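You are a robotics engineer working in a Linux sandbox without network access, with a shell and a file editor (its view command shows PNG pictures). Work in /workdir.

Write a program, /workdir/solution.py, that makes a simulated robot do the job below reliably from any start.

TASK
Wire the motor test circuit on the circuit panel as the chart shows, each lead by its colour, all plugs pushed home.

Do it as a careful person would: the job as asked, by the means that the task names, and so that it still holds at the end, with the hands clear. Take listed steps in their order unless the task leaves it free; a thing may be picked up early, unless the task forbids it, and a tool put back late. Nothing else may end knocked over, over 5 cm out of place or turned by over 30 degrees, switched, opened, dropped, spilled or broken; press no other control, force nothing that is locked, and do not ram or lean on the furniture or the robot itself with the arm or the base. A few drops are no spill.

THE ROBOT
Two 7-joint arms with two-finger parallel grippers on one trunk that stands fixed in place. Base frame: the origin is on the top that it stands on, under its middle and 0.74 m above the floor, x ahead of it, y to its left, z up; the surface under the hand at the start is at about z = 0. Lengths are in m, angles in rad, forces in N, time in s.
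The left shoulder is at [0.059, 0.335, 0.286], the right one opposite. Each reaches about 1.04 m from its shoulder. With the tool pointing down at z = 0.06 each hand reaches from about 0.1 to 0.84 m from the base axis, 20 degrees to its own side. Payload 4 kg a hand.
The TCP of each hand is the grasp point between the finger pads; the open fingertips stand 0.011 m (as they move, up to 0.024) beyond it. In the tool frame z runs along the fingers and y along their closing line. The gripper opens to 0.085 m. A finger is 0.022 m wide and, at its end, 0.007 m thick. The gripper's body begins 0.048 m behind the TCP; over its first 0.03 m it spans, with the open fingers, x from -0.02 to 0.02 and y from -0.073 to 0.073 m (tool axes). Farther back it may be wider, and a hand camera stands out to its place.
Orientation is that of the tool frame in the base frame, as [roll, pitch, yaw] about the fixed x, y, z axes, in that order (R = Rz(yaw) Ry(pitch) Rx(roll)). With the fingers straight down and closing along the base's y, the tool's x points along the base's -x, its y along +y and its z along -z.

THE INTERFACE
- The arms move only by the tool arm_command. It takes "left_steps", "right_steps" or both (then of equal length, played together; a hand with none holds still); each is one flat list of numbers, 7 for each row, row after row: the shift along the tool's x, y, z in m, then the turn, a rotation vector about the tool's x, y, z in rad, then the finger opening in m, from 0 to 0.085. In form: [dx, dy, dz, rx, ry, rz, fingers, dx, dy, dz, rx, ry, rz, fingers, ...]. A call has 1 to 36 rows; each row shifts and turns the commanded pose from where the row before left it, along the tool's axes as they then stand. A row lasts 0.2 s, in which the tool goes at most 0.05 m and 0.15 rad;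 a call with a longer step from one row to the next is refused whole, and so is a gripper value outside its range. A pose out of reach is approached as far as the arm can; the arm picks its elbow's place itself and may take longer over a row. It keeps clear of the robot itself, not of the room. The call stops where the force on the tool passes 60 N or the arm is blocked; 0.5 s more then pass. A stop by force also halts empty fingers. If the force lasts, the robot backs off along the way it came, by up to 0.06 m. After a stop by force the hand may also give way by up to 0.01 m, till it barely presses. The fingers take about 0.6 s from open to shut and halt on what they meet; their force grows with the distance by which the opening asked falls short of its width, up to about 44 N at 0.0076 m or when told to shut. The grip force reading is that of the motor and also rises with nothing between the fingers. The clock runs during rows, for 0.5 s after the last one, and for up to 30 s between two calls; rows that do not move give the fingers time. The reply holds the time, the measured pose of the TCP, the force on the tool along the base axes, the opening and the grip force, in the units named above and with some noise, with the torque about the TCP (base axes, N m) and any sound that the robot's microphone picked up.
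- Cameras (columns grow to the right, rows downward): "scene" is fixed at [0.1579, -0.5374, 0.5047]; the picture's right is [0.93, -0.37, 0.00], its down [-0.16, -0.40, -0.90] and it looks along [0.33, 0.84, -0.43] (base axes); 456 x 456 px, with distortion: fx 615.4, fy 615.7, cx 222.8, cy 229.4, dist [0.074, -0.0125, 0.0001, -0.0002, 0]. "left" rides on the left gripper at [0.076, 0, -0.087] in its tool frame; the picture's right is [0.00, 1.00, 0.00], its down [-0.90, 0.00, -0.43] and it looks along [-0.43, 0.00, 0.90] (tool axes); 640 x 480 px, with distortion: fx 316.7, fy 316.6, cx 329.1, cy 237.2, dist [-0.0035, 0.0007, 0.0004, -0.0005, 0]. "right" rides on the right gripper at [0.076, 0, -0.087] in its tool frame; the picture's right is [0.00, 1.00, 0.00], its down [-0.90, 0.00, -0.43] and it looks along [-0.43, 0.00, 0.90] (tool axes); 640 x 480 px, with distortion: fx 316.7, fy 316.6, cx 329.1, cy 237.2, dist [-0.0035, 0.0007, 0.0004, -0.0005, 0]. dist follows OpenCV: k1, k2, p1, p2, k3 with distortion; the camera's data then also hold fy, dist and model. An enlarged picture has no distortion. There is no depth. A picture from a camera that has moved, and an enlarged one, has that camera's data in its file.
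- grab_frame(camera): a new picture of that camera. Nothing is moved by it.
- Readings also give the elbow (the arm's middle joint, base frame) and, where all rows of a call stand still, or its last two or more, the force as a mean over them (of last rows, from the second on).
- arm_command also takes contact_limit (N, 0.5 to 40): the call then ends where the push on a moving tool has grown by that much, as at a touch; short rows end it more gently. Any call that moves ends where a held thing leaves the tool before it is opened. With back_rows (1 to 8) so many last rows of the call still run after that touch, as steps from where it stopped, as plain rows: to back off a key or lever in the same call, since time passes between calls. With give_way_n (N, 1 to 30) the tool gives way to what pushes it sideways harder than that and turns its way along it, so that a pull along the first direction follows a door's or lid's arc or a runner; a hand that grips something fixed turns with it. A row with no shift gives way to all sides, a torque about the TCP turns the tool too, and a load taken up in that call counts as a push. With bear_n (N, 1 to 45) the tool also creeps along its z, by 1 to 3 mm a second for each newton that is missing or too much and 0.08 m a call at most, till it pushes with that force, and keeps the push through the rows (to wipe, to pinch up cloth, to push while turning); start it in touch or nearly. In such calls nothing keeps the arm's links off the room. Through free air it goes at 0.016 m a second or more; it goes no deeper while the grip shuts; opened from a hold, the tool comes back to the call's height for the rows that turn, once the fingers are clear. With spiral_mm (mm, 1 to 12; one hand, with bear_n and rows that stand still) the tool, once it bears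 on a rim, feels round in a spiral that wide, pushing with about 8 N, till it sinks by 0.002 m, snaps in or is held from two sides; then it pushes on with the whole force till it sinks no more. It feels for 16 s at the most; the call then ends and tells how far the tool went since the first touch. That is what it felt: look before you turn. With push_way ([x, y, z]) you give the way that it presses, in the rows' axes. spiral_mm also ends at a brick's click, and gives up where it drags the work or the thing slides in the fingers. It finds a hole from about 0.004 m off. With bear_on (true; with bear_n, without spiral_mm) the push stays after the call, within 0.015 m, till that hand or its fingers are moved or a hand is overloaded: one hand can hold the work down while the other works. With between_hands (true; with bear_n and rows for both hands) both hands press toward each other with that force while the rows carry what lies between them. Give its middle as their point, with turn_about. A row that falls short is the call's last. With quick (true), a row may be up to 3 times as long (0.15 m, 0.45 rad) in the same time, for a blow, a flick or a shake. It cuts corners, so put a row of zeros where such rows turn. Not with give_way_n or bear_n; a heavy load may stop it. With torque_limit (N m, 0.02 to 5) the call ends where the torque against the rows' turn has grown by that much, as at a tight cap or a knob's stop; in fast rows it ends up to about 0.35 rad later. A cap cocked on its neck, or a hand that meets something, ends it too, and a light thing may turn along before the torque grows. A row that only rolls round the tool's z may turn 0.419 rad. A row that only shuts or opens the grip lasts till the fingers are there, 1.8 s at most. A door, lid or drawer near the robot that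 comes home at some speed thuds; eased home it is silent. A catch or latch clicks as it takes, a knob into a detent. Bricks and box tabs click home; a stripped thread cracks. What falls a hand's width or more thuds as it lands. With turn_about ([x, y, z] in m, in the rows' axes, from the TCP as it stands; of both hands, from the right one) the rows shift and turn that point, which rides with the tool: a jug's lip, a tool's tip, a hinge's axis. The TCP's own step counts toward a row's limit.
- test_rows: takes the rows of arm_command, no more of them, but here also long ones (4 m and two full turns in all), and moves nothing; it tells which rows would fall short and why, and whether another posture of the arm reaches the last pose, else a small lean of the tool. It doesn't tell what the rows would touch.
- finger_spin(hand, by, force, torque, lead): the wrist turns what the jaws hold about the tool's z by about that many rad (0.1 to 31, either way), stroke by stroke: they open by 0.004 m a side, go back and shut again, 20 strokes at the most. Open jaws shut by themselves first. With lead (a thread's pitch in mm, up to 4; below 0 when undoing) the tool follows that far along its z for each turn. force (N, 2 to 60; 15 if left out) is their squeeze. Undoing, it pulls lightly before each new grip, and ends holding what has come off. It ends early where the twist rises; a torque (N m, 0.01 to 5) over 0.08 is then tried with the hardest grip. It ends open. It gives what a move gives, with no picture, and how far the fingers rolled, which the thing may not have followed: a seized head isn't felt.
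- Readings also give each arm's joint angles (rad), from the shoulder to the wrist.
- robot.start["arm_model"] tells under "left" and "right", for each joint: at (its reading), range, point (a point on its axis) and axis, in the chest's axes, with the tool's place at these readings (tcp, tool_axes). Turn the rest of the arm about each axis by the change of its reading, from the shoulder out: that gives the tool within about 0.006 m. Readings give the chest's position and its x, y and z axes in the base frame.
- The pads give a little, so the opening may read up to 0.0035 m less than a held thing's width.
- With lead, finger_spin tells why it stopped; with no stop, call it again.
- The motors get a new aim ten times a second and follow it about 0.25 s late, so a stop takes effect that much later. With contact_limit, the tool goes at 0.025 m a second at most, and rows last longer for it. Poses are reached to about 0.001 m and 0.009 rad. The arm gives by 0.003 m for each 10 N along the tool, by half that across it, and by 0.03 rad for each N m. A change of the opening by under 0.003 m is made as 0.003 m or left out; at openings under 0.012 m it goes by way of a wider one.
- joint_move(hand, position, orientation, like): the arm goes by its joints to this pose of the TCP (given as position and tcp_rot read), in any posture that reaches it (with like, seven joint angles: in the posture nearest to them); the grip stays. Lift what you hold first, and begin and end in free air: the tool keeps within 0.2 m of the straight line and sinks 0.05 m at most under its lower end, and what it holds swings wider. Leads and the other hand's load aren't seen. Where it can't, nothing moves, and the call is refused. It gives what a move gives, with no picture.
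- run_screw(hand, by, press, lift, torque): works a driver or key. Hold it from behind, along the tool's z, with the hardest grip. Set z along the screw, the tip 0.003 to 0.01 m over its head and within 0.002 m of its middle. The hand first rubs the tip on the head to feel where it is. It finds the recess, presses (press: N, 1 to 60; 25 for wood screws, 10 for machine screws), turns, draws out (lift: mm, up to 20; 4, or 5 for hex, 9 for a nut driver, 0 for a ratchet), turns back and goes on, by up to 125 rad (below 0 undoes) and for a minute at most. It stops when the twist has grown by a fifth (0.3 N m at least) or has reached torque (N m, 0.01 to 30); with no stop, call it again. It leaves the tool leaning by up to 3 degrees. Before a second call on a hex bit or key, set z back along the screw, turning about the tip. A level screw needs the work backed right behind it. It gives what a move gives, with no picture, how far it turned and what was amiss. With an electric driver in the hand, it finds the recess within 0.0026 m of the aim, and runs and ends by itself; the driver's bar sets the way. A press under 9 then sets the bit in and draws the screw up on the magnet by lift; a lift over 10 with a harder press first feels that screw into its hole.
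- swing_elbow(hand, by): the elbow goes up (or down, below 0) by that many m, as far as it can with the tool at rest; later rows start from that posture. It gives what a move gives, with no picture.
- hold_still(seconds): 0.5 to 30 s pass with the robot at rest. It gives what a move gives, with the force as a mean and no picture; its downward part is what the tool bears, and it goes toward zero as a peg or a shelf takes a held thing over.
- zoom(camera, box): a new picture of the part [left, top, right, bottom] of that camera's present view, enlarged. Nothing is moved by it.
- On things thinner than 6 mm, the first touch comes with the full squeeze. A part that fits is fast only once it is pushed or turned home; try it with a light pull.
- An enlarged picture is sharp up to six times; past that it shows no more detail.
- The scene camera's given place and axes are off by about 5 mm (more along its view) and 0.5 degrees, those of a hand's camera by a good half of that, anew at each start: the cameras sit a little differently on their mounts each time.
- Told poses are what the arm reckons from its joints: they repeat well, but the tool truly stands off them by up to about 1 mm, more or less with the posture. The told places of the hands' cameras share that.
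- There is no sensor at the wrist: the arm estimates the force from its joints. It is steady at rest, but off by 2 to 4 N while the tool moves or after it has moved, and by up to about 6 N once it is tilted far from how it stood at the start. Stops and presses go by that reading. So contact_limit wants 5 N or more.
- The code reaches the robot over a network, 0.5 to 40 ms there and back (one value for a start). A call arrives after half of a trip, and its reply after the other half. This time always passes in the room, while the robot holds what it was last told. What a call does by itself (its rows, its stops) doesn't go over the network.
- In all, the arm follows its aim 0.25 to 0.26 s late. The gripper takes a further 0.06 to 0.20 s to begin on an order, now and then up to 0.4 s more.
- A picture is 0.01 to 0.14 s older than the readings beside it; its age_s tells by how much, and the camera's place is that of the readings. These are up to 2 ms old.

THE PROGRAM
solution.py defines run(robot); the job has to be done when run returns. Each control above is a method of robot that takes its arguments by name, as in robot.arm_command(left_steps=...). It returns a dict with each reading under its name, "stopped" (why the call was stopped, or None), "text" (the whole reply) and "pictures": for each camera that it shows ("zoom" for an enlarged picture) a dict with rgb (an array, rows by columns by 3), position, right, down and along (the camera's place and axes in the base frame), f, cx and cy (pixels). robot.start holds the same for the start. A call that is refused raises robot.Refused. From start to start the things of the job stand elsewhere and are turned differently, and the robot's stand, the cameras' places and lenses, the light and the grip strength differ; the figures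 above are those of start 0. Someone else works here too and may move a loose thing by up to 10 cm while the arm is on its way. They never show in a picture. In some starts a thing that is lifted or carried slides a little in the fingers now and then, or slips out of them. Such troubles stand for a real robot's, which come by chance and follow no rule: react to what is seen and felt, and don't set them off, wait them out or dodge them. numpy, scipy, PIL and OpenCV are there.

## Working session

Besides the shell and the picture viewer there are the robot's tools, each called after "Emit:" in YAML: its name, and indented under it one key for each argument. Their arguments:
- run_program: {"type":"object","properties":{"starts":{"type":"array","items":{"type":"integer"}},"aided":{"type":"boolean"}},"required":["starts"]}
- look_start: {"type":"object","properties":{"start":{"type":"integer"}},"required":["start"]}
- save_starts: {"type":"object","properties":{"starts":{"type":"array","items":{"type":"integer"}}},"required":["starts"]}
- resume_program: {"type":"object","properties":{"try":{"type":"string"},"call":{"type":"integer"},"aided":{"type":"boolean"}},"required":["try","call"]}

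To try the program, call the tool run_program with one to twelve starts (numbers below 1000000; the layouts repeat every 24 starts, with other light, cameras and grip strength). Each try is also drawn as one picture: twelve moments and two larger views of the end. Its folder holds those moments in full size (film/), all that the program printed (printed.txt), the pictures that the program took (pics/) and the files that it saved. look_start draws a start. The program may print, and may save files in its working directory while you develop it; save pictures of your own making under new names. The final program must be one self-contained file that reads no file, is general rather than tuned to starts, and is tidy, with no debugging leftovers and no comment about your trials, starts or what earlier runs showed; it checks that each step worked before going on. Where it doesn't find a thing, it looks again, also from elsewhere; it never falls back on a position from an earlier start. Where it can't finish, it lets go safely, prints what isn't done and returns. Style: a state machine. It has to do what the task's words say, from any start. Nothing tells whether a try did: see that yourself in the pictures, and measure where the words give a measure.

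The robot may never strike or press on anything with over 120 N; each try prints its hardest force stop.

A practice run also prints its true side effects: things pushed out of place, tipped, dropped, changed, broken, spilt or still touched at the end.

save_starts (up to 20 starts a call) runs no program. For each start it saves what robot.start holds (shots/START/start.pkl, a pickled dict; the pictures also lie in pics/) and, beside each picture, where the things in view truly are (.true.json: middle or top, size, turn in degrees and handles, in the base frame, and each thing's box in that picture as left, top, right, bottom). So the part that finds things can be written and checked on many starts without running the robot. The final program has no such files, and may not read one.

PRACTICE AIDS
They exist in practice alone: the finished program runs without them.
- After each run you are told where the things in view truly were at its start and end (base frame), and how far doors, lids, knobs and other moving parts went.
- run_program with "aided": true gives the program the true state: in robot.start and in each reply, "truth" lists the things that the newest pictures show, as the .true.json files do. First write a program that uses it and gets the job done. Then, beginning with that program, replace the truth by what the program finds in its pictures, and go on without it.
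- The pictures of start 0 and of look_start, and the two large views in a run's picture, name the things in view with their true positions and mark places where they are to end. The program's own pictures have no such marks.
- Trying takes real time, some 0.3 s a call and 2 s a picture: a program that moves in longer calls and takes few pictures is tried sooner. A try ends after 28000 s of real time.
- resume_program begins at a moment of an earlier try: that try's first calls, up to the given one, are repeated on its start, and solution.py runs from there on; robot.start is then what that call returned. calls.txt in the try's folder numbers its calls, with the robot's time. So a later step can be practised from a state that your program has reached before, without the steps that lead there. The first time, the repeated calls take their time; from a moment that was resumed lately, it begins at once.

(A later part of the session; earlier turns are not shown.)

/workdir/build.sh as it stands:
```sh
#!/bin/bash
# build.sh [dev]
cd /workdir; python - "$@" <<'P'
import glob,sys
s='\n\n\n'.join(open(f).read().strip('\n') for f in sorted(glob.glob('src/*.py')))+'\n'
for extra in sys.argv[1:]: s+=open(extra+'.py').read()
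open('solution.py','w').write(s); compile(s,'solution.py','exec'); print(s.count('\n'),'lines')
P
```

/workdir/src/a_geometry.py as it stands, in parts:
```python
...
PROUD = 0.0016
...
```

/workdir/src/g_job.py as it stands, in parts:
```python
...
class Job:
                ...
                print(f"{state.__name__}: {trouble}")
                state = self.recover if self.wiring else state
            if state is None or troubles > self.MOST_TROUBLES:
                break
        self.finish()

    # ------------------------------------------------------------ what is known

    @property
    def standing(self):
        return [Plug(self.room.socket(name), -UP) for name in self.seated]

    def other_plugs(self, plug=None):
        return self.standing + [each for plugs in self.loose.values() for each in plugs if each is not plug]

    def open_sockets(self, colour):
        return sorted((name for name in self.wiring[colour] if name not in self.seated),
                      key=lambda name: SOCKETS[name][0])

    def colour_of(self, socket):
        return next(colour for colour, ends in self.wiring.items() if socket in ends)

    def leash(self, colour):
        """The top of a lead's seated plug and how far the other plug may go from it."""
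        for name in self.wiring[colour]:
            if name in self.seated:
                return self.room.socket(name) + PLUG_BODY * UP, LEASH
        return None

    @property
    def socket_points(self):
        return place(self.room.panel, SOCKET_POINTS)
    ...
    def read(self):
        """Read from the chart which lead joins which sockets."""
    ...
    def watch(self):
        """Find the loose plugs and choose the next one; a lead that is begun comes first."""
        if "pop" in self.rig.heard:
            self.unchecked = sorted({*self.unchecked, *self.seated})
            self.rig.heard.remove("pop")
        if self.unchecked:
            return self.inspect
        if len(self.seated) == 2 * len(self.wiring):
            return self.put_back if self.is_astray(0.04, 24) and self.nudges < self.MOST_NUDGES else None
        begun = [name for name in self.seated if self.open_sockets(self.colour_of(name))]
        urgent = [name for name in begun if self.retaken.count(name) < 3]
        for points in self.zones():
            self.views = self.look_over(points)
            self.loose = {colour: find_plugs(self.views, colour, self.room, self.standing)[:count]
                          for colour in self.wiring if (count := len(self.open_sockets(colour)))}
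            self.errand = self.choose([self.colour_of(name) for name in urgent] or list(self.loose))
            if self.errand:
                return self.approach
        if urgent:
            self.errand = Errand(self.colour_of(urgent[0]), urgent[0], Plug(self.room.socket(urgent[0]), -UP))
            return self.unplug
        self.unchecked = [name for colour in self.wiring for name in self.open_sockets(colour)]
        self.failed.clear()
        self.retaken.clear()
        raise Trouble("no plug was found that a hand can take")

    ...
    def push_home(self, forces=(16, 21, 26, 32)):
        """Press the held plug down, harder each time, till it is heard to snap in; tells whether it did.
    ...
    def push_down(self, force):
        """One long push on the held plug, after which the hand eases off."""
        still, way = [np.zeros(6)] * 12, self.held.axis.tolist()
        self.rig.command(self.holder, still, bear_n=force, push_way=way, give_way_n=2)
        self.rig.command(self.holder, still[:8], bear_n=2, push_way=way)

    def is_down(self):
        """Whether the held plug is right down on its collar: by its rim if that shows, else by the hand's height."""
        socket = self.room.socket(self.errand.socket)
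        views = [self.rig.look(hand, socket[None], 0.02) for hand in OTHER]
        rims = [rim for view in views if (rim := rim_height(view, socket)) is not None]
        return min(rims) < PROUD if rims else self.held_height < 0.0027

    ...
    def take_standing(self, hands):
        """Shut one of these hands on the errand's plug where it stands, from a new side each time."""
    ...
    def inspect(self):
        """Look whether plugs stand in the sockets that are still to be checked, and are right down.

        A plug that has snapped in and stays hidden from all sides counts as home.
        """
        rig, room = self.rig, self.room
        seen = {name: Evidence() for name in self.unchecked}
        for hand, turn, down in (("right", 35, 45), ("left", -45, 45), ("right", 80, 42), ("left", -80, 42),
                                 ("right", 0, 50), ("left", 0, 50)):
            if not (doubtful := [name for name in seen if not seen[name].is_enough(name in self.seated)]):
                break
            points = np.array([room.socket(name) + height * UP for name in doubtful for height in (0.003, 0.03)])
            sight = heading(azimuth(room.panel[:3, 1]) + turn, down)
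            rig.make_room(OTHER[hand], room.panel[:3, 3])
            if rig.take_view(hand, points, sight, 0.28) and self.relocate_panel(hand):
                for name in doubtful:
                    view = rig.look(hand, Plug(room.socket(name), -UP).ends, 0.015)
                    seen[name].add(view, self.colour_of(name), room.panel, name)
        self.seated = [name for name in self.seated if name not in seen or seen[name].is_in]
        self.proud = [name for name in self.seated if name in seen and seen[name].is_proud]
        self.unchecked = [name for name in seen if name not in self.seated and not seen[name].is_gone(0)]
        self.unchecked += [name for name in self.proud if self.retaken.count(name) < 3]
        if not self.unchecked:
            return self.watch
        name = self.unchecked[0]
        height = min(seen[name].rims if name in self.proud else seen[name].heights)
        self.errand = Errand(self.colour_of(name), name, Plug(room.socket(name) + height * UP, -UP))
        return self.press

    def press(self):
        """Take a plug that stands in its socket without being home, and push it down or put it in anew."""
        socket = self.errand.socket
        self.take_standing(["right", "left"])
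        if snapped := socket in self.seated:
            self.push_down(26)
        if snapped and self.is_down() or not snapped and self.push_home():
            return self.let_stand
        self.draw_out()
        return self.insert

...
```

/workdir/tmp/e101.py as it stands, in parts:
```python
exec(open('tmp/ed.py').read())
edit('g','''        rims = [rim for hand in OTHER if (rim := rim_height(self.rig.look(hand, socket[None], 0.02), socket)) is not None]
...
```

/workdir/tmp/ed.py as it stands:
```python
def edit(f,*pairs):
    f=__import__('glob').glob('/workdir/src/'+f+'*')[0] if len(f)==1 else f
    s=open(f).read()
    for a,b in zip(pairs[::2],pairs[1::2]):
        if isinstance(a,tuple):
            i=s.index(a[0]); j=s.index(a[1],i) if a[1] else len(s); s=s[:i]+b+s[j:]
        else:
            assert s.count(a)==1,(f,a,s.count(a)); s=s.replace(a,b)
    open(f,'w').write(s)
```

```bash
cd /workdir; ls -d runs/* | tail -20; cat tmp/l2.sh; cat dev.py | head -120
```

```text
runs/047_start322
runs/047_start323
runs/048_start324
runs/048_start325
runs/048_start326
runs/048_start327
runs/048_start328
runs/048_start329
runs/048_start330
runs/048_start331
runs/048_start332
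runs/048_start333
runs/048_start334
runs/048_start335
runs/049_start231
runs/050_start328
runs/051_start324
runs/052_start205
runs/053_start127
runs/054_start178
#!/bin/bash
cat /workdir/runs/${1%%:*}_start${1##*:}/log.txt | sed 's/arm_command: //' | grep -v "stands\|make room\|^   part" | awk '/^[A-Z_]+ #/{printf "\n%s", $0; next}{printf " |%s", $0}' | sed 's/  */ /g' | cut -c1-${W:-500}; echo


# ---- development only
import time as _time, pickle as _pickle
np.set_printoptions(precision=3, suppress=True, linewidth=200)
_truth = {}
def _true_plug(job, colour, plug):
    T = [t for t in _truth.get('t') or [] if t['name'] == colour + ' plug']
    if not T: return ''
    t = min(T, key=lambda t: np.linalg.norm(plug.at(0.0095) - t['centre']))
    return 'err %s tilt %.0f/%s' % (((plug.at(0.0095) - t['centre']) * 1000).round(1), np.degrees(np.arcsin(abs(plug.axis[2]))), t.get('tilt'))
class _Spy:
    def __init__(s, robot): s.r = robot; s.n = 0; s.start = robot.start; s.Refused = robot.Refused
    def __getattr__(s, k):
        f = getattr(s.r, k)
        def g(**kw):
            s.n += 1; r = f(**kw)
            if r.get('truth') is not None: _truth['t'] = r['truth']
            if r.get('stopped') or 'heard' in r.get('text', ''):
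                t = r['text']
                if 'blocked' in (r.get('stopped') or ''): _log('  joints', r['left_joint angles'], r['right_joint angles'], r['left_elbow'], r['right_elbow'])
                _log('  #%d %s: %s %s' % (s.n, k, (r.get('stopped') or '')[:60], [l[:70] for l in t.split('\n') if 'heard' in l or 'since' in l]))
            return r
        return g
_lines = []
def _log(*a):
    _lines.append(' '.join(str(x) for x in a)); open('log.txt', 'a').write(_lines[-1] + '\n')
_print = print
def print(*a):
    _log('>>', *a)
    if not str(a[0]).startswith('chart') and ' plug is in ' not in str(a[0]): _print(str(a[0])[:110])
def _wrap(name):
    f = getattr(Job, name)
    def g(self, *a):
        rig = self.rig; t0 = _time.process_time()
        _log('%s #%d t=%.0f' % (name.upper(), rig.robot.n, rig.reading['t']))
        _pickle.dump(_state(self, name), open('state_%d.pkl' % rig.robot.n, 'wb'))
        try: return f(self, *a)
        finally:
            if name == 'approach' and self.errand:
                e = self.errand; _log('  ', e.plug.front, 'az %.0f el %.0f m %.2f' % (azimuth(e.plug.axis), np.degrees(np.arcsin(e.plug.axis[2])), e.plug.match), _true_plug(self, e.colour, e.plug))
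            if name == 'pick': _log('   w %.1f' % (rig.width(self.errand.pinch.hand) * 1000))
            if name == 'watch' and self.errand and self.errand.pinch:
                e = self.errand; _log('  ', e.colour, e.socket, e.plug.front, 'az %.0f el %.0f m %.2f' % (azimuth(e.plug.axis), np.degrees(np.arcsin(e.plug.axis[2])), e.plug.match), tuple(e.pinch.__dict__.values()), e.direct, {c[0]: len(p) for c, p in self.loose.items()})
            if _time.process_time() - t0 > 6: _log('   cpu %.0f' % (_time.process_time() - t0))
    g.__name__ = name; setattr(Job, name, g)
def _flat(x):
    if isinstance(x, (Plug, Pinch, Errand, Room)): return ('@', type(x).__name__, {k: _flat(v) for k, v in x.__dict__.items()})
    if isinstance(x, dict): return {k: _flat(v) for k, v in x.items()}
    if isinstance(x, list): return [_flat(v) for v in x]
    if isinstance(x, tuple): return tuple(_flat(v) for v in x)
    return x
def _unflat(x):
    if isinstance(x, tuple) and len(x) == 3 and isinstance(x[0], str) and x[0] == '@': return globals()[x[1]](**{k: _unflat(v) for k, v in x[2].items()})
    if isinstance(x, dict): return {k: _unflat(v) for k, v in x.items()}
    if isinstance(x, list): return [_unflat(v) for v in x]
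    if isinstance(x, tuple): return tuple(_unflat(v) for v in x)
    return x
def _state(job, name):
    rig = job.rig
    return _flat(dict(job={k: v for k, v in job.__dict__.items() if k not in ('rig', 'planner', 'views', 'survey', 'surveyed')}, mount=rig.mount, opening=rig.opening, state=name, n=rig.robot.n, model=rig.robot.start['arm_model'], reading={k: v for k, v in rig.reading.items() if k not in ('pictures', 'truth')}))
for _n in 'survey seek_chart calibrate read watch approach pick shove hand_over insert let_stand lay_down recover inspect press unplug put_back'.split(): _wrap(_n)
def _after(cls, name, say):
    f = getattr(cls, name) if cls else globals()[name]
    def g(*a, **k):
        r = f(*a, **k); say(r, *a); return r
    setattr(cls, name, g) if cls else globals().__setitem__(name, g)
_mh = Job.measure_held
def _measure(self, first, *a):
    b = self.held; p = _mh(self, first, *a); h = self.held
    if not p: _log('   held not seen'); return p
    _log('   held', (h.front * 1000).round(1)[::2], 'ang %.0f' % np.degrees(np.arctan2(h.axis[0], h.axis[2])), 'moved', ((h.front - b.front) * 1000).round(1)[::2], '%.0f' % angle_between(h.axis, b.axis), 'm %.2f' % p.match, 'w %.1f' % (self.rig.width(self.holder) * 1000), _true_plug(self, self.errand.colour, p)); return p
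Job.measure_held = _measure
_after(None, 'calibrate', lambda r, *a: _log('   cal rms %.3f' % (r[2] * 1000), [int(np.isfinite(p).sum() // 2) for _, _, p in a[0]]))
_after(Job, 'refine_walls', lambda r, s: _log('   walls %.3f %.3f' % (s.room.walls['back'][1], s.room.walls['left'][1])))
_after(None, 'standing_height', lambda r, v, c, *a: _log('   stands', c, '%.1f/%.2f' % (r[0] * 1000, r[1])))
_after(None, 'rim_height', lambda r, *a: _log('   rim', '-' if r is None else '%.1f' % (r * 1000)))
_after(Job, 'is_down', lambda r, s: _log('   down', r, '%.1f' % (s.held_height * 1000), [t['centre'][2] for t in _truth.get('t') or [] if t['name'].endswith('plug') and np.linalg.norm(np.array(t['centre'][:2]) - s.room.socket(s.errand.socket)[:2]) < 0.005]))
_after(Job, 'relocate_panel', lambda r, s, *a: _log('   panel' + '?' * (not r), (s.room.panel[:2, 3] * 1000).round(1), '%.1f' % azimuth(s.room.panel[:3, 0])))
_after(Job, 'feel_in', lambda r, s, c: _log('   feel', r, 'cam %.0f' % c))
_after(Job, 'cord_in_way', lambda r, *a: r and _log('   cord', r))
_after(Job, 'cord_under_sleeve', lambda r, s, *a: (_log('   sleeve', r, '#%d' % s.rig.robot.n), _pickle.dump((s.rig.robot.n, _flat(s.held.moved(s.rig.pose(s.holder)))), open('sleeves.pkl', 'ab'))))
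_after(Job, 'push_aside', lambda r, *a: _log('   stroke'))
_after(None, 'find_again', lambda r, v, *a: (len(v) == 2 or not r) and _log('   again', len(v), r and round(r.match, 2)))
_fi = Job.feel_in
def _feel(self, camera):
    play = Rig.play
    def play2(rig, hand, poses, **k):
        r = play(rig, hand, poses, **k)
        if k.get('contact_limit') == 7:
            d = rotate(place(rig.pose(hand), self.held.front) - self.room.socket(self.errand.socket), UP, -camera) * 1000
            _log('   probe %.1f %.1f %.1f' % tuple(d))
        return r
    Rig.play = play2
    try: return _fi(self, camera)
    finally: Rig.play = play
Job.feel_in = _feel
_ph = Job.push_home
def _ph2(s, *a):
    n = s.rig.robot.n; r = _ph(s, *a)
    _log('   home', bool(r), 'n%d' % (s.rig.robot.n - n - 1), ((place(s.rig.pose(s.holder), s.held.front) - s.room.socket(s.errand.socket)) * 1000).round(1), 'F', s.rig.force(s.holder)); return r
Job.push_home = _ph2
_after(Rig, 'take_view', lambda r, s, h, *a: r or _log('   no view', h))
_unroll = Rig.unroll
def _unroll2(self, hand, **k):
    a = self.stance(hand).joints; n = self.robot.n; _unroll(self, hand, **k)
    if self.robot.n > n: _log('   unroll', hand, a.round(1), self.stance(hand).joints.round(1))
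Rig.unroll = _unroll2
_after(Rig, 'make_room', lambda r, s, h, *a: _log('   make room', h))
_after(Planner, 'meeting', lambda r, s, g, *a: r and g.pose[2, 3] > 0 and s.rig.opening[g.hand] == 0 and _log('   meet', r.path[-1][:3, 3], tuple(r.takeover.__dict__.values())))
_play = Rig.play
_ins = Planner.insertion
def _ins2(self, stance, held, socket, seated, other, leash, tried=None):
    r = _ins(self, stance, held, socket, seated, other, leash, tried or ())
    if r and leash and tried is not None: _log('   wind %.0f' % winding([stance.pose, *r[0]], leash[0]))
    return r
Planner.insertion = _ins2
_after(Rig, 'wriggle', lambda r, s, h: _log('   wriggle', h, r))
_after(Rig, 'attempt', lambda r, s, h, *a: r or _log('   GAVE UP', h))
_sp = Rig.sure_part
```

```bash
cd /workdir; W=900 tmp/l2.sh 054:178; echo; W=900 tmp/l2.sh 053:127; echo;  W=900 tmp/l2.sh 052:205
```

```text
INSPECT #438 t=871 | panel [ 238.4 -116.5] -90.8 | rim 0.1 | rim - | rim - | rim 0.5 | rim 0.0 | rim 0.4 | panel [ 237.9 -117. ] -90.9 | rim 0.0 | rim - | rim 0.6 | rim - | rim - | rim -0.1 | rim -0.3 | panel [ 238.2 -116.3] -90.8 | rim 0.6 | rim 3.4 | panel [ 238.2 -117. ] -90.8 | panel [ 238.1 -117.5] -90.8 | rim 5.7 | panel [ 238.1 -117.2] -90.8
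PRESS #490 t=976 | panel [ 238.3 -116.8] -90.8 | rim - | rim - | down True -1.2 [0.052]
LET_STAND #498 t=989 |>> green plug is in MOTOR -
WATCH #502 t=995
INSPECT #502 t=995 | panel [ 237.7 -117. ] -90.8 | rim 0.4 | rim - | rim - | rim 0.6 | rim -0.4 | rim 0.4 | rim - | panel [ 238. -116.7] -90.9 | rim 0.0 | rim - | rim 0.5 | rim -0.1 | rim 0.2 | rim -0.1 | rim -0.1 | panel [ 237.7 -116.6] -90.7 | rim 0.5 | rim 3.5 | panel [ 238.4 -116.7] -90.8 | panel [ 237.8 -117.6] -90.9 | rim - | panel [ 238.4 -116.8] -90.8 | rim 1.9
PRESS #552 t=1085 | panel [ 238.4 -116.7] -90.8 | rim - | rim - | down True -1.7 [0.052]
LET_STAND #560 t=1103 |>> green plug is in MOTOR -
WATCH #564 t=1110
INSPECT #564 t=1110 | panel [ 237.7 -116.4] -90.8 | rim 0.2 | rim 0.1 | rim 0.7 | rim 0.0 | rim - | rim - | panel [ 238. -116.6] -90.8 | rim - | rim - | rim -0.2 | rim - | rim - | rim -0.1 | rim - | rim - | panel [ 237.6 -116.9] -90.8 | rim - | rim - | rim - | panel [ 238. -117.2] -90.9 | rim - | rim - | rim -0.4 | panel [ 238.5 -117.1] -90.9 | rim - | rim 2.2 | panel [ 238.2 -116.3] -90.8 | rim - | rim 2.1
PRESS #619 t=1192 | panel [ 238.2 -117. ] -90.9 | rim 2.0 | rim - | down False -0.1 [0.052] | #628 stopped in row 3 (left hand): the held thing left the tool; [] |>> press: the left hand did not arrive (stopped in row 3 (left hand): the held thing left the tool; the commanded pose is now the measured one)
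RECOVER #628 t=1212
WATCH #631 t=1216
INSPECT #631 t=1216 | panel [ 236. -115.] -92.0 | rim - | panel [ 236.3 -114.6] -91.9 | rim - | panel [ 235.8 -114.5] -91.9 | rim 3.8 | panel [ 236.1 -114.8] -91.9 | rim - | panel [ 236.7 -114.8] -92.0 | rim 0.5
WATCH #657 t=1283 |>> done: all plugs are home



INSPECT #360 t=648 | panel [310.8 161.1] -77.8 | rim 0.3 | rim 3.1 | rim 0.4 | rim 0.3 | rim 0.6 | rim 0.4 | rim 0.3 | rim - | panel [311.2 160.9] -77.8 | rim - | rim - | rim 0.0 | rim 0.4 | rim - | rim 0.0 | rim 0.2 | panel [310.6 161.5] -77.8 | rim 3.7 | rim -0.2
PRESS #388 t=681 | panel [311.1 160.9] -77.8 | rim - | rim 1.9 | down False 0.5 [0.052] | #397 ['heard: pop']
INSERT #399 t=704 | wind 87 | panel [311. 160.5] -78.0 | held [ 2.7 33.9] ang 16 moved [-0.3 -2.1] 1 m 0.56 w 10.7 err [-0. -0.2 0.1] tilt 88/2 | probe -0.3 0.2 12.4 | feel True cam -168 | sleeve None #409 | #410 ['heard: snap'] | home True n3 [0.1 0.1 0.5] F [2.6 6.4 2.2] | rim - | rim - | down True 0.5 [0.05]
LET_STAND #415 t=725 |>> red plug is in SWITCH 2
WATCH #419 t=731
INSPECT #419 t=731 | panel [310.7 160.8] -77.9 | rim 0.4 | rim 0.3 | rim 0.2 | rim - | rim 0.5 | rim 0.3 | rim 0.4 | rim 0.6 | panel [310.7 160.3] -78.0 | rim - | rim - | rim 0.4 | rim - | rim 0.1 | rim 0.0 | rim - | panel [311.1 160.9] -78.0 | rim - | rim 0.0 | panel [311.1 160.1] -78.0 | rim - | panel [310.8 160.5] -77.9 | rim - | panel [311.2 160.6] -78.0 | rim -
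WATCH #459 t=780 |>> done: all plugs are home



INSPECT #457 t=772 | panel [276.9 195.1] -70.0 | rim - | rim 0.5 | rim 0.3 | rim 0.3 | rim 0.2 | rim 0.7 | rim - | rim 0.5 | panel [277.3 194.6] -70.0 | rim - | rim - | rim 0.6 | rim 0.1 | rim - | rim - | rim - | rim - | panel [276.9 194.7] -69.9 | rim - | rim 2.5 | panel [276.4 195.2] -70.1 | rim - | rim 2.5 | panel [277.5 194.4] -70.1 | rim - | panel [276.9 193.2] -70.0 | rim -
PRESS #499 t=835 | panel [277.1 194.7] -70.0 | rim - | rim - | down True -8.6 [0.05]
LET_STAND #510 t=862 |>> green plug is in BATTERY -
WATCH #514 t=868
INSPECT #514 t=868 | panel [277.3 194.9] -70.0 | rim - | rim 0.6 | rim 0.3 | rim 0.3 | rim 0.2 | rim 0.7 | rim - | rim 0.7 | panel [276.7 194.5] -70.0 | rim - | rim - | rim 0.6 | rim 0.1 | rim - | rim - | rim - | rim - | panel [276.9 195. ] -70.0 | rim 0.3 | rim 0.2
WATCH #542 t=894 |>> done: all plugs are home
```

```bash
cd /workdir; python - <<'P'
exec(open('tmp/ed.py').read())
edit('d', '''    @property
    def is_proud(self):
        return min(self.rims, default=0) > PROUD

    def is_enough(self, snapped):
        """Whether the socket is known to be empty or to hold a plug, and how high that stands if it has snapped in."""
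        measured = self.is_in and len(self.rims) > self.is_proud
''', '''    @property
    def votes(self):
        """In how many views the rim stood too high, and in how many right down."""
        high = sum(rim > PROUD for rim in self.rims)
        return high, len(self.rims) - high

    @property
    def is_proud(self):
        high, down = self.votes
        return high >= max(down, 1)

    def is_enough(self, snapped):
        """Whether the socket is known to be empty or to hold a plug, and how high that stands if it has snapped in."""
        high, down = self.votes
        measured = self.is_in and abs(high - down) > min(high, 1)
''')
edit('g', '''if self.retaken.count(name) < 3]
        if not self.unchecked:''', '''if self.retaken.count(name) < 4]
        if not self.unchecked:''',
'''        height = min(seen[name].rims if name in self.proud else seen[name].heights)
''', '''        height = np.median(seen[name].rims) if name in self.proud else min(seen[name].heights)
''',
'''        """Take a plug that stands in its socket without being home, and push it down or put it in anew."""
        socket = self.errand.socket
        self.take_standing(["right", "left"])
        if snapped := socket in self.seated:
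            self.push_down(26)
        if snapped and self.is_down() or not snapped and self.push_home():
            return self.let_stand
''', '''        """Take a plug that stands in its socket without being home and push it down; if in vain, put it in anew."""
        socket = self.errand.socket
        self.take_standing(["right", "left"])
        if socket not in self.seated:
            if self.push_home():
                return self.let_stand
        elif self.retaken.count(socket) % 2:
            self.push_down(26)
            if self.is_down():
                return self.let_stand
''')
P
awk 'length>120' src/*.py; cp -r src tmp/src_v12; ./build.sh dev; cat tmp/check_end.py
```

```text
2894 lines
import sys, numpy as np
sys.path.insert(0,'/workdir'); import solution as S
W=[('red',('BATTERY +','SWITCH 2')),('yellow',('SWITCH 1','METER +')),('blue',('METER -','MOTOR +')),('green',('BATTERY -','MOTOR -'))]
for line in sys.stdin:
    v=[float(x) for x in line.split()]
    pose=S.on_table(v[1]/1e3,v[2]/1e3,np.radians(v[3])); P=np.reshape(v[4:],(4,2,2))/1e3; worst=0
    for (c,names),p in zip(W,P):
        s=np.array([S.place(pose,S.SOCKETS[n])[:2] for n in names])
        worst=max(worst,min(np.linalg.norm(p-s,axis=1).max(),np.linalg.norm(p[::-1]-s,axis=1).max()))
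    print(int(v[0]),'worst plug-to-socket distance %.1f mm'%(worst*1e3))
```

Emit:
run_program:
  starts: [348,351,352,359,357,340,341,346,347,344,349,337]
  aided: true

```text
start 348: the program ran to its end; ended at 758 s after 447 calls; force stops 0; side effects: none; picture: runs/055_start348/film.png
truly, at the start (base frame, m): red patch lead middle [0.402, 0.628, 0.002]; red plug middle [0.299, 0.589, 0.006], turned -60.0 degrees; red plug middle [0.315, 0.559, 0.006], turned -60.0 degrees; yellow patch lead middle [0.374, 0.531, 0.002]; yellow plug middle [0.265, 0.513, 0.006], turned -72.0 degrees; yellow plug middle [0.275, 0.481, 0.006], turned -72.0 degrees; blue patch lead middle [0.391, 0.34, 0.002]; blue plug middle [0.29, 0.384, 0.006], turned -105.0 degrees; blue plug middle [0.281, 0.351, 0.006], turned -105.0 degrees; green patch lead middle [0.599, 0.312, 0.002]; green plug middle [0.49, 0.334, 0.006], turned -93.0 degrees; green plug middle [0.489, 0.3, 0.006], turned -93.0 degrees; circuit panel middle [0.292, 0.161, 0.028], turned -71.0 degrees; wiring chart middle [0.598, 0.003, 0.133], turned -91.0 degrees
truly, at the end (base frame, m): red patch lead middle [0.341, 0.224, 0.077]; red plug middle [0.327, 0.155, 0.05], turned -111.0 degrees; red plug middle [0.288, 0.268, 0.05], turned 5.0 degrees; yellow patch lead middle [0.283, 0.199, 0.078]; yellow plug middle [0.229, 0.157, 0.05], turned 139.0 degrees; yellow plug middle [0.316, 0.187, 0.05], turned -25.0 degrees; blue patch lead middle [0.298, 0.083, 0.065]; blue plug middle [0.257, 0.075, 0.05], turned 85.0 degrees; blue plug middle [0.24, 0.124, 0.05], turned -62.0 degrees; green patch lead middle [0.294, 0.111, 0.072]; green plug middle [0.268, 0.043, 0.05], turned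 29.0 degrees; green plug middle [0.299, 0.236, 0.05], turned -62.0 degrees; circuit panel middle [0.292, 0.16, 0.028], turned -71.0 degrees; teal t-shirt middle [0.332, -0.457, 0.044], its own corners (two of the hem, then the upper outer ends) [[0.324, -0.363, 0.004], [0.352, -0.468, 0.002], [0.204, -0.376, 0.012], [0.392, -0.388, 0.001]], the middle of its top edge [0.3, -0.568, 0.004], 12% lying open; wiring chart middle [0.598, 0.003, 0.133], turned -91.0 degrees
done: all plugs are home
t=758 calls=447

start 351: the program ran to its end; ended at 973 s after 566 calls; force stops 0; side effects: none; picture: runs/055_start351/film.png
truly, at the start (base frame, m): red patch lead middle [0.393, 0.597, 0.002]; red plug middle [0.285, 0.575, 0.006], turned -70.0 degrees; red plug middle [0.296, 0.543, 0.006], turned -70.0 degrees; yellow patch lead middle [0.362, 0.322, 0.002]; yellow plug middle [0.271, 0.385, 0.006], turned -116.0 degrees; yellow plug middle [0.256, 0.354, 0.006], turned -116.0 degrees; blue patch lead middle [0.579, 0.451, 0.002]; blue plug middle [0.469, 0.461, 0.006], turned -87.0 degrees; blue plug middle [0.471, 0.427, 0.006], turned -87.0 degrees; green patch lead middle [0.573, 0.359, 0.002]; green plug middle [0.462, 0.364, 0.006], turned -84.0 degrees; green plug middle [0.466, 0.33, 0.006], turned -84.0 degrees; circuit panel middle [0.304, 0.165, 0.028], turned -96.0 degrees; wiring chart middle [0.591, 0.087, 0.133], turned -86.0 degrees
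truly, at the end (base frame, m): red patch lead middle [0.348, 0.19, 0.076]; red plug middle [0.327, 0.152, 0.05], turned -58.0 degrees; red plug middle [0.333, 0.272, 0.05], turned -81.0 degrees; yellow patch lead middle [0.266, 0.129, 0.072]; yellow plug middle [0.237, 0.19, 0.05], turned 44.0 degrees; yellow plug middle [0.329, 0.186, 0.05], turned -72.0 degrees; blue patch lead middle [0.271, 0.113, 0.068]; blue plug middle [0.233, 0.104, 0.05], turned 79.0 degrees; blue plug middle [0.235, 0.156, 0.05], turned 76.0 degrees; green patch lead middle [0.303, 0.143, 0.09]; green plug middle [0.232, 0.07, 0.05], turned -109.0 degrees; green plug middle [0.331, 0.238, 0.05], turned 80.0 degrees; circuit panel middle [0.297, 0.17, 0.028], turned -93.0 degrees; wiring chart middle [0.591, 0.087, 0.133], turned -86.0 degrees
hand_over: the hands cannot meet
approach: no grip was found for the plug
approach: the blue plug is not where it was seen
approach: the blue plug is not where it was seen
done: all plugs are home
t=973 calls=566

start 352: the program ran to its end; ended at 724 s after 432 calls; force stops 0; side effects: none; picture: runs/055_start352/film.png
truly, at the start (base frame, m): red patch lead middle [0.385, 0.592, 0.002]; red plug middle [0.29, 0.649, 0.006], turned -112.0 degrees; red plug middle [0.277, 0.617, 0.006], turned -112.0 degrees; yellow patch lead middle [0.333, 0.529, 0.002]; yellow plug middle [0.223, 0.521, 0.006], turned -77.0 degrees; yellow plug middle [0.231, 0.488, 0.006], turned -77.0 degrees; blue patch lead middle [0.334, 0.43, 0.002]; blue plug middle [0.226, 0.407, 0.006], turned -68.0 degrees; blue plug middle [0.238, 0.375, 0.006], turned -70.0 degrees; green patch lead middle [0.401, 0.411, 0.004]; green plug middle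 [0.297, 0.459, 0.006], turned -110.0 degrees; green plug middle [0.294, 0.414, 0.006], turned -106.0 degrees; wiring chart middle [0.545, 0.125, 0.133], turned -94.0 degrees; circuit panel middle [0.252, 0.178, 0.028], turned -76.0 degrees
truly, at the end (base frame, m): red patch lead middle [0.285, 0.207, 0.073]; red plug middle [0.286, 0.168, 0.05], turned -49.0 degrees; red plug middle [0.256, 0.284, 0.05], turned -66.0 degrees; yellow patch lead middle [0.226, 0.237, 0.082]; yellow plug middle [0.188, 0.178, 0.05], turned 114.0 degrees; yellow plug middle [0.277, 0.2, 0.05], turned -31.0 degrees; blue patch lead middle [0.245, 0.127, 0.069]; blue plug middle [0.21, 0.094, 0.05], turned -91.0 degrees; blue plug middle [0.197, 0.145, 0.05], turned -60.0 degrees; green patch lead middle [0.248, 0.128, 0.08]; green plug middle [0.218, 0.061, 0.05], turned 13.0 degrees; green plug middle [0.264, 0.251, 0.05], turned -108.0 degrees; teal t-shirt middle [0.283, -0.407, 0.044], its own corners (two of the hem, then the upper outer ends) [[0.274, -0.313, 0.004], [0.302, -0.417, 0.002], [0.154, -0.326, 0.012], [0.342, -0.338, 0.001]], the middle of its top edge [0.25, -0.517, 0.004], 12% lying open; circuit panel middle [0.252, 0.176, 0.028], turned -76.0 degrees; calculator middle [0.57, -0.33, 0.01], turned -82.0 degrees; wiring chart middle [0.545, 0.125, 0.133], turned -94.0 degrees
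done: all plugs are home
t=724 calls=432

start 359: the program ran to its end; ended at 816 s after 494 calls; force stops 0; side effects: none; picture: runs/055_start359/film.png
truly, at the start (base frame, m): red patch lead middle [0.403, 0.389, 0.002]; red plug middle [0.3, 0.349, 0.006], turned -60.0 degrees; red plug middle [0.317, 0.32, 0.006], turned -60.0 degrees; yellow patch lead middle [0.436, 0.254, 0.002]; yellow plug middle [0.326, 0.263, 0.006], turned -86.0 degrees; yellow plug middle [0.328, 0.229, 0.006], turned -85.0 degrees; blue patch lead middle [0.33, 0.199, 0.002]; blue plug middle [0.219, 0.192, 0.006], turned -78.0 degrees; blue plug middle [0.227, 0.159, 0.006], turned -78.0 degrees; green patch lead middle [0.469, 0.096, 0.002]; green plug middle [0.361, 0.122, 0.006], turned -95.0 degrees; green plug middle [0.359, 0.088, 0.006], turned -95.0 degrees; circuit panel middle [0.261, -0.098, 0.028], turned -88.0 degrees; wiring chart middle [0.547, -0.183, 0.133], turned -91.0 degrees
truly, at the end (base frame, m): red patch lead middle [0.305, -0.073, 0.073]; red plug middle [0.292, -0.115, 0.05], turned -100.0 degrees; red plug middle [0.289, 0.005, 0.05], turned -80.0 degrees; yellow patch lead middle [0.248, -0.136, 0.072]; yellow plug middle [0.2, -0.083, 0.05], turned 122.0 degrees; yellow plug middle [0.291, -0.08, 0.05], turned -109.0 degrees; blue patch lead middle [0.238, -0.16, 0.068]; blue plug middle [0.202, -0.169, 0.05], turned 102.0 degrees; blue plug middle [0.2, -0.117, 0.05], turned 37.0 degrees; green patch lead middle [0.248, -0.107, 0.081]; green plug middle [0.203, -0.203, 0.05], turned -29.0 degrees; green plug middle [0.29, -0.029, 0.05], turned -76.0 degrees; circuit panel middle [0.261, -0.098, 0.028], turned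 -88.0 degrees; wiring chart middle [0.547, -0.183, 0.133], turned -91.0 degrees
done: all plugs are home
t=816 calls=494

start 357: the program ran to its end; ended at 801 s after 475 calls; force stops 0; side effects: none; picture: runs/055_start357/film.png
truly, at the start (base frame, m): red patch lead middle [0.361, 0.598, 0.002]; red plug middle [0.25, 0.604, 0.006], turned -84.0 degrees; red plug middle [0.254, 0.57, 0.006], turned -84.0 degrees; yellow patch lead middle [0.522, 0.564, 0.002]; yellow plug middle [0.412, 0.554, 0.006], turned -76.0 degrees; yellow plug middle [0.421, 0.521, 0.006], turned -76.0 degrees; blue patch lead middle [0.318, 0.365, 0.002]; blue plug middle [0.216, 0.409, 0.006], turned -104.0 degrees; blue plug middle [0.208, 0.376, 0.006], turned -104.0 degrees; green patch lead middle [0.462, 0.411, 0.002]; green plug middle [0.353, 0.429, 0.006], turned -91.0 degrees; green plug middle [0.352, 0.395, 0.006], turned -91.0 degrees; wiring chart middle [0.541, 0.14, 0.133], turned -93.0 degrees; circuit panel middle [0.256, 0.156, 0.028], turned -99.0 degrees
truly, at the end (base frame, m): red patch lead middle [0.279, 0.178, 0.064]; red plug middle [0.284, 0.134, 0.05], turned -70.0 degrees; red plug middle [0.302, 0.252, 0.05], turned -80.0 degrees; yellow patch lead middle [0.286, 0.211, 0.075]; yellow plug middle [0.198, 0.182, 0.05], turned -164.0 degrees; yellow plug middle [0.289, 0.168, 0.05], turned -146.0 degrees; blue patch lead middle [0.223, 0.087, 0.072]; blue plug middle [0.185, 0.097, 0.05], turned 64.0 degrees; blue plug middle [0.193, 0.148, 0.05], turned -45.0 degrees; green patch lead middle [0.27, 0.137, 0.085]; green plug middle [0.18, 0.063, 0.05], turned 69.0 degrees; green plug middle [0.297, 0.219, 0.05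], turned -78.0 degrees; circuit panel middle [0.256, 0.156, 0.028], turned -99.0 degrees; wiring chart middle [0.541, 0.14, 0.133], turned -93.0 degrees; teal t-shirt middle [0.282, -0.407, 0.044], its own corners (two of the hem, then the upper outer ends) [[0.274, -0.313, 0.004], [0.302, -0.417, 0.002], [0.154, -0.326, 0.012], [0.342, -0.338, 0.001]], the middle of its top edge [0.25, -0.518, 0.004], 12% lying open
shove: the fingers did not shut on the green plug alone
done: all plugs are home
t=801 calls=475

start 340: the program ran to its end; ended at 982 s after 563 calls; force stops 0; side effects: none; picture: runs/055_start340/film.png
truly, at the start (base frame, m): red patch lead middle [0.413, 0.403, 0.002]; red plug middle [0.31, 0.363, 0.006], turned -57.0 degrees; red plug middle [0.328, 0.334, 0.006], turned -57.0 degrees; yellow patch lead middle [0.528, 0.278, 0.002]; yellow plug middle [0.418, 0.267, 0.006], turned -75.0 degrees; yellow plug middle [0.427, 0.234, 0.006], turned -75.0 degrees; blue patch lead middle [0.362, 0.137, 0.002]; blue plug middle [0.256, 0.148, 0.006], turned -96.0 degrees; blue plug middle [0.252, 0.114, 0.006], turned -96.0 degrees; green patch lead middle [0.537, 0.065, 0.002]; green plug middle [0.445, 0.127, 0.006], turned -116.0 degrees; green plug middle [0.431, 0.097, 0.006], turned -116.0 degrees; wiring chart middle [0.542, -0.226, 0.133], turned -94.0 degrees; circuit panel middle [0.274, -0.093, 0.028], turned -101.0 degrees
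truly, at the end (base frame, m): red patch lead middle [0.282, -0.073, 0.078]; red plug middle [0.302, -0.116, 0.05], turned -157.0 degrees; red plug middle [0.324, 0.002, 0.05], turned -82.0 degrees; yellow patch lead middle [0.274, -0.029, 0.063]; yellow plug middle [0.218, -0.065, 0.05], turned 117.0 degrees; yellow plug middle [0.308, -0.083, 0.05], turned -26.0 degrees; blue patch lead middle [0.161, -0.148, 0.058]; blue plug middle [0.201, -0.149, 0.05], turned 55.0 degrees; blue plug middle [0.211, -0.099, 0.05], turned 123.0 degrees; green patch lead middle [0.279, -0.126, 0.12]; green plug middle [0.195, -0.183, 0.05], turned 137.0 degrees; green plug middle [0.318, -0.032, 0.05], turned -92.0 degrees; circuit panel middle [0.274, -0.093, 0.028], turned -101.0 degrees; teal t-shirt middle [0.283, -0.707, 0.044], its own corners (two of the hem, then the upper outer ends) [[0.274, -0.613, 0.004], [0.302, -0.717, 0.002], [0.154, -0.626, 0.012], [0.342, -0.638, 0.001]], the middle of its top edge [0.25, -0.817, 0.004], 12% lying open; wiring chart middle [0.542, -0.226, 0.133], turned -94.0 degrees
done: all plugs are home
t=982 calls=563

start 341: the program ran to its end; ended at 867 s after 504 calls; force stops 0; side effects: none; picture: runs/055_start341/film.png
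truly, at the start (base frame, m): red patch lead middle [0.347, 0.249, 0.002]; red plug middle [0.262, 0.319, 0.006], turned -118.0 degrees; red plug middle [0.244, 0.291, 0.006], turned -121.0 degrees; yellow patch lead middle [0.321, 0.143, 0.002]; yellow plug middle [0.212, 0.157, 0.006], turned -88.0 degrees; yellow plug middle [0.212, 0.123, 0.006], turned -88.0 degrees; blue patch lead middle [0.381, 0.28, 0.004]; blue plug middle [0.282, 0.234, 0.006], turned -58.0 degrees; blue plug middle [0.301, 0.202, 0.006], turned -53.0 degrees; green patch lead middle [0.56, 0.101, 0.002]; green plug middle [0.449, 0.106, 0.006], turned -84.0 degrees; green plug middle [0.453, 0.072, 0.006], turned -84.0 degrees; circuit panel middle [0.25, -0.1, 0.028], turned -116.0 degrees; wiring chart middle [0.541, -0.268, 0.133], turned -92.0 degrees
truly, at the end (base frame, m): red patch lead middle [0.308, -0.108, 0.068]; red plug middle [0.27, -0.128, 0.05], turned -29.0 degrees; red plug middle [0.322, -0.02, 0.05], turned -103.0 degrees; yellow patch lead middle [0.232, -0.106, 0.074]; yellow plug middle [0.202, -0.058, 0.05], turned -69.0 degrees; yellow plug middle [0.285, -0.098, 0.05], turned -66.0 degrees; blue patch lead middle [0.199, -0.125, 0.063]; blue plug middle [0.165, -0.135, 0.05], turned 139.0 degrees; blue plug middle [0.187, -0.089, 0.05], turned 54.0 degrees; green patch lead middle [0.257, -0.118, 0.077]; green plug middle [0.15, -0.166, 0.05], turned 13.0 degrees; green plug middle [0.307, -0.051, 0.05], turned -97.0 degrees; circuit panel middle [0.25, -0.1, 0.028], turned -116.0 degrees; wiring chart middle [0.541, -0.268, 0.133], turned -92.0 degrees
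done: all plugs are home
t=867 calls=504

start 346: the program ran to its end; ended at 835 s after 449 calls; force stops 0; side effects: none; picture: runs/055_start346/film.png
truly, at the start (base frame, m): red patch lead middle [0.308, 0.304, 0.002]; red plug middle [0.207, 0.26, 0.006], turned -58.0 degrees; red plug middle [0.225, 0.231, 0.006], turned -58.0 degrees; yellow patch lead middle [0.532, 0.288, 0.002]; yellow plug middle [0.426, 0.258, 0.006], turned -66.0 degrees; yellow plug middle [0.44, 0.227, 0.006], turned -66.0 degrees; blue patch lead middle [0.399, 0.187, 0.002]; blue plug middle [0.307, 0.247, 0.006], turned -115.0 degrees; blue plug middle [0.293, 0.216, 0.006], turned -115.0 degrees; green patch lead middle [0.492, 0.083, 0.002]; green plug middle [0.396, 0.138, 0.006], turned -111.0 degrees; green plug middle [0.384, 0.106, 0.006], turned -111.0 degrees; wiring chart middle [0.549, -0.173, 0.133], turned -90.0 degrees; circuit panel middle [0.238, -0.117, 0.028], turned -91.0 degrees
truly, at the end (base frame, m): red patch lead middle [0.242, -0.059, 0.085]; red plug middle [0.269, -0.134, 0.05], turned -62.0 degrees; red plug middle [0.27, -0.014, 0.05], turned -84.0 degrees; yellow patch lead middle [0.231, -0.139, 0.078]; yellow plug middle [0.177, -0.099, 0.05], turned -171.0 degrees; yellow plug middle [0.269, -0.1, 0.05], turned 48.0 degrees; blue patch lead middle [0.187, -0.198, 0.067]; blue plug middle [0.176, -0.185, 0.05], turned 20.0 degrees; blue plug middle [0.177, -0.133, 0.05], turned 78.0 degrees; green patch lead middle [0.178, -0.121, 0.07]; green plug middle [0.176, -0.219, 0.05], turned 75.0 degrees; green plug middle [0.269, -0.048, 0.05], turned 67.0 degrees; circuit panel middle [0.238, -0.117, 0.028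], turned -91.0 degrees; teal t-shirt middle [0.282, -0.707, 0.044], its own corners (two of the hem, then the upper outer ends) [[0.274, -0.613, 0.004], [0.301, -0.717, 0.002], [0.153, -0.626, 0.012], [0.342, -0.638, 0.001]], the middle of its top edge [0.25, -0.818, 0.004], 12% lying open; calculator middle [0.57, -0.63, 0.01], turned -82.0 degrees; wiring chart middle [0.549, -0.173, 0.133], turned -90.0 degrees
insert: the green plug did not go into MOTOR -
done: all plugs are home
t=835 calls=449

start 347: the program ran to its end; ended at 791 s after 427 calls; force stops 0; side effects: none; picture: runs/055_start347/film.png
truly, at the start (base frame, m): red patch lead middle [0.346, 0.35, 0.002]; red plug middle [0.237, 0.331, 0.006], turned -72.0 degrees; red plug middle [0.247, 0.299, 0.006], turned -72.0 degrees; yellow patch lead middle [0.467, 0.297, 0.002]; yellow plug middle [0.358, 0.276, 0.006], turned -70.0 degrees; yellow plug middle [0.369, 0.244, 0.006], turned -70.0 degrees; blue patch lead middle [0.357, 0.207, 0.002]; blue plug middle [0.248, 0.195, 0.006], turned -75.0 degrees; blue plug middle [0.256, 0.162, 0.006], turned -75.0 degrees; green patch lead middle [0.438, 0.13, 0.002]; green plug middle [0.328, 0.141, 0.006], turned -87.0 degrees; green plug middle [0.33, 0.107, 0.006], turned -87.0 degrees; circuit panel middle [0.225, -0.079, 0.028], turned -103.0 degrees; wiring chart middle [0.542, -0.206, 0.133], turned -91.0 degrees
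truly, at the end (base frame, m): red patch lead middle [0.258, -0.066, 0.08]; red plug middle [0.278, 0.014, 0.05], turned -97.0 degrees; red plug middle [0.251, -0.103, 0.05], turned 136.0 degrees; yellow patch lead middle [0.25, -0.023, 0.072]; yellow plug middle [0.169, -0.049, 0.05], turned 108.0 degrees; yellow plug middle [0.259, -0.07, 0.05], turned -61.0 degrees; blue patch lead middle [0.113, -0.135, 0.053]; blue plug middle [0.15, -0.133, 0.05], turned 47.0 degrees; blue plug middle [0.162, -0.082, 0.05], turned 146.0 degrees; green patch lead middle [0.228, -0.098, 0.075]; green plug middle [0.143, -0.166, 0.05], turned 62.0 degrees; green plug middle [0.271, -0.019, 0.05], turned -91.0 degrees; circuit panel middle [0.225, -0.079, 0.028], turned -103.0 degrees; teal t-shirt middle [0.282, -0.707, 0.044], its own corners (two of the hem, then the upper outer ends) [[0.274, -0.613, 0.004], [0.301, -0.717, 0.002], [0.153, -0.626, 0.012], [0.342, -0.638, 0.001]], the middle of its top edge [0.25, -0.818, 0.004], 12% lying open; wiring chart middle [0.542, -0.206, 0.133], turned -91.0 degrees; calculator middle [0.57, -0.63, 0.01], turned -82.0 degrees
pick: the left hand did not arrive (stopped in row 12 (left hand): the arm was blocked (upper arm on something
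done: all plugs are home
t=791 calls=427

start 344: the program ran to its end; ended at 685 s after 433 calls; force stops 0; side effects: none; picture: runs/055_start344/film.png
truly, at the start (base frame, m): red patch lead middle [0.514, 0.585, 0.002]; red plug middle [0.412, 0.626, 0.006], turned -103.0 degrees; red plug middle [0.404, 0.593, 0.006], turned -103.0 degrees; yellow patch lead middle [0.439, 0.468, 0.004]; yellow plug middle [0.356, 0.544, 0.006], turned -124.0 degrees; yellow plug middle [0.341, 0.515, 0.006], turned -126.0 degrees; blue patch lead middle [0.448, 0.509, 0.003]; blue plug middle [0.353, 0.458, 0.006], turned -50.0 degrees; blue plug middle [0.369, 0.429, 0.006], turned -53.0 degrees; green patch lead middle [0.365, 0.343, 0.002]; green plug middle [0.273, 0.406, 0.006], turned -116.0 degrees; green plug middle [0.258, 0.375, 0.006], turned -116.0 degrees; circuit panel middle [0.298, 0.164, 0.028], turned -100.0 degrees; wiring chart middle [0.607, 0.049, 0.133], turned -91.0 degrees
truly, at the end (base frame, m): red patch lead middle [0.383, 0.197, 0.12]; red plug middle [0.326, 0.142, 0.05], turned -162.0 degrees; red plug middle [0.346, 0.261, 0.05], turned -54.0 degrees; yellow patch lead middle [0.319, 0.233, 0.076]; yellow plug middle [0.241, 0.191, 0.05], turned -130.0 degrees; yellow plug middle [0.331, 0.176, 0.05], turned -58.0 degrees; blue patch lead middle [0.23, 0.158, 0.068]; blue plug middle [0.226, 0.107, 0.05], turned -12.0 degrees; blue plug middle [0.235, 0.158, 0.05], turned 69.0 degrees; green patch lead middle [0.261, 0.168, 0.111]; green plug middle [0.22, 0.073, 0.05], turned -173.0 degrees; green plug middle [0.34, 0.227, 0.05], turned -44.0 degrees; circuit panel middle [0.298, 0.164, 0.028], turned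 -100.0 degrees; wiring chart middle [0.607, 0.049, 0.133], turned -91.0 degrees
done: all plugs are home
t=685 calls=433

start 349: the program ran to its end; ended at 1208 s after 766 calls; force stops 0; side effects: none; picture: runs/055_start349/film.png
truly, at the start (base frame, m): red patch lead middle [0.443, 0.606, 0.002]; red plug middle [0.344, 0.656, 0.006], turned -108.0 degrees; red plug middle [0.333, 0.624, 0.006], turned -108.0 degrees; yellow patch lead middle [0.364, 0.496, 0.002]; yellow plug middle [0.257, 0.508, 0.006], turned -86.0 degrees; yellow plug middle [0.259, 0.474, 0.006], turned -86.0 degrees; blue patch lead middle [0.551, 0.508, 0.002]; blue plug middle [0.442, 0.49, 0.006], turned -72.0 degrees; blue plug middle [0.453, 0.458, 0.006], turned -72.0 degrees; green patch lead middle [0.443, 0.428, 0.002]; green plug middle [0.335, 0.455, 0.006], turned -93.0 degrees; green plug middle [0.333, 0.422, 0.006], turned -93.0 degrees; wiring chart middle [0.55, 0.11, 0.133], turned -93.0 degrees; circuit panel middle [0.277, 0.194, 0.028], turned -70.0 degrees
truly, at the end (base frame, m): red patch lead middle [0.298, 0.263, 0.074]; red plug middle [0.271, 0.301, 0.05], turned -18.0 degrees; red plug middle [0.311, 0.188, 0.05], turned -132.0 degrees; yellow patch lead middle [0.255, 0.156, 0.068]; yellow plug middle [0.213, 0.189, 0.05], turned 8.0 degrees; yellow plug middle [0.3, 0.22, 0.05], turned -63.0 degrees; blue patch lead middle [0.252, 0.177, 0.063]; blue plug middle [0.225, 0.157, 0.05], turned 60.0 degrees; blue plug middle [0.242, 0.108, 0.05], turned 18.0 degrees; green patch lead middle [0.286, 0.148, 0.072]; green plug middle [0.254, 0.076, 0.05], turned -40.0 degrees; green plug middle [0.282, 0.269, 0.05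], turned -33.0 degrees; circuit panel middle [0.276, 0.194, 0.028], turned -70.0 degrees; teal t-shirt middle [0.282, -0.407, 0.044], its own corners (two of the hem, then the upper outer ends) [[0.274, -0.313, 0.004], [0.302, -0.417, 0.002], [0.154, -0.326, 0.012], [0.342, -0.338, 0.001]], the middle of its top edge [0.25, -0.518, 0.004], 12% lying open; calculator middle [0.57, -0.33, 0.01], turned -82.0 degrees; wiring chart middle [0.55, 0.11, 0.133], turned -93.0 degrees
insert: the red plug did not go into BATTERY +
done: all plugs are home
t=1208 calls=766

start 337: the program ran to its end; ended at 711 s after 410 calls; force stops 0; side effects: none; picture: runs/055_start337/film.png
truly, at the start (base frame, m): red patch lead middle [0.351, 0.553, 0.002]; red plug middle [0.243, 0.531, 0.006], turned -70.0 degrees; red plug middle [0.254, 0.499, 0.006], turned -70.0 degrees; yellow patch lead middle [0.379, 0.636, 0.002]; yellow plug middle [0.27, 0.618, 0.006], turned -72.0 degrees; yellow plug middle [0.28, 0.586, 0.006], turned -72.0 degrees; blue patch lead middle [0.555, 0.51, 0.002]; blue plug middle [0.445, 0.505, 0.006], turned -79.0 degrees; blue plug middle [0.452, 0.472, 0.006], turned -79.0 degrees; green patch lead middle [0.34, 0.399, 0.002]; green plug middle [0.23, 0.388, 0.006], turned -76.0 degrees; green plug middle [0.238, 0.355, 0.006], turned -76.0 degrees; wiring chart middle [0.555, 0.129, 0.133], turned -88.0 degrees; circuit panel middle [0.258, 0.176, 0.028], turned -87.0 degrees
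truly, at the end (base frame, m): red patch lead middle [0.28, 0.213, 0.076]; red plug middle [0.29, 0.161, 0.05], turned -61.0 degrees; red plug middle [0.283, 0.28, 0.05], turned -50.0 degrees; yellow patch lead middle [0.278, 0.237, 0.079]; yellow plug middle [0.196, 0.189, 0.05], turned -102.0 degrees; yellow plug middle [0.288, 0.194, 0.05], turned -136.0 degrees; blue patch lead middle [0.159, 0.134, 0.051]; blue plug middle [0.201, 0.103, 0.05], turned -105.0 degrees; blue plug middle [0.198, 0.155, 0.05], turned -13.0 degrees; green patch lead middle [0.248, 0.138, 0.08]; green plug middle [0.203, 0.069, 0.05], turned 51.0 degrees; green plug middle [0.285, 0.246, 0.05], turned -80.0 degrees; teal t-shirt middle [0.282, -0.407, 0.044], its own corners (two of the hem, then the upper outer ends) [[0.274, -0.313, 0.004], [0.302, -0.417, 0.002], [0.154, -0.326, 0.012], [0.342, -0.338, 0.001]], the middle of its top edge [0.25, -0.518, 0.004], 12% lying open; circuit panel middle [0.258, 0.176, 0.028], turned -87.0 degrees; calculator middle [0.57, -0.33, 0.01], turned -82.0 degrees; pen pot middle [0.59, -0.49, 0.049], turned -110.0 degrees
done: all plugs are home
t=711 calls=410
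```

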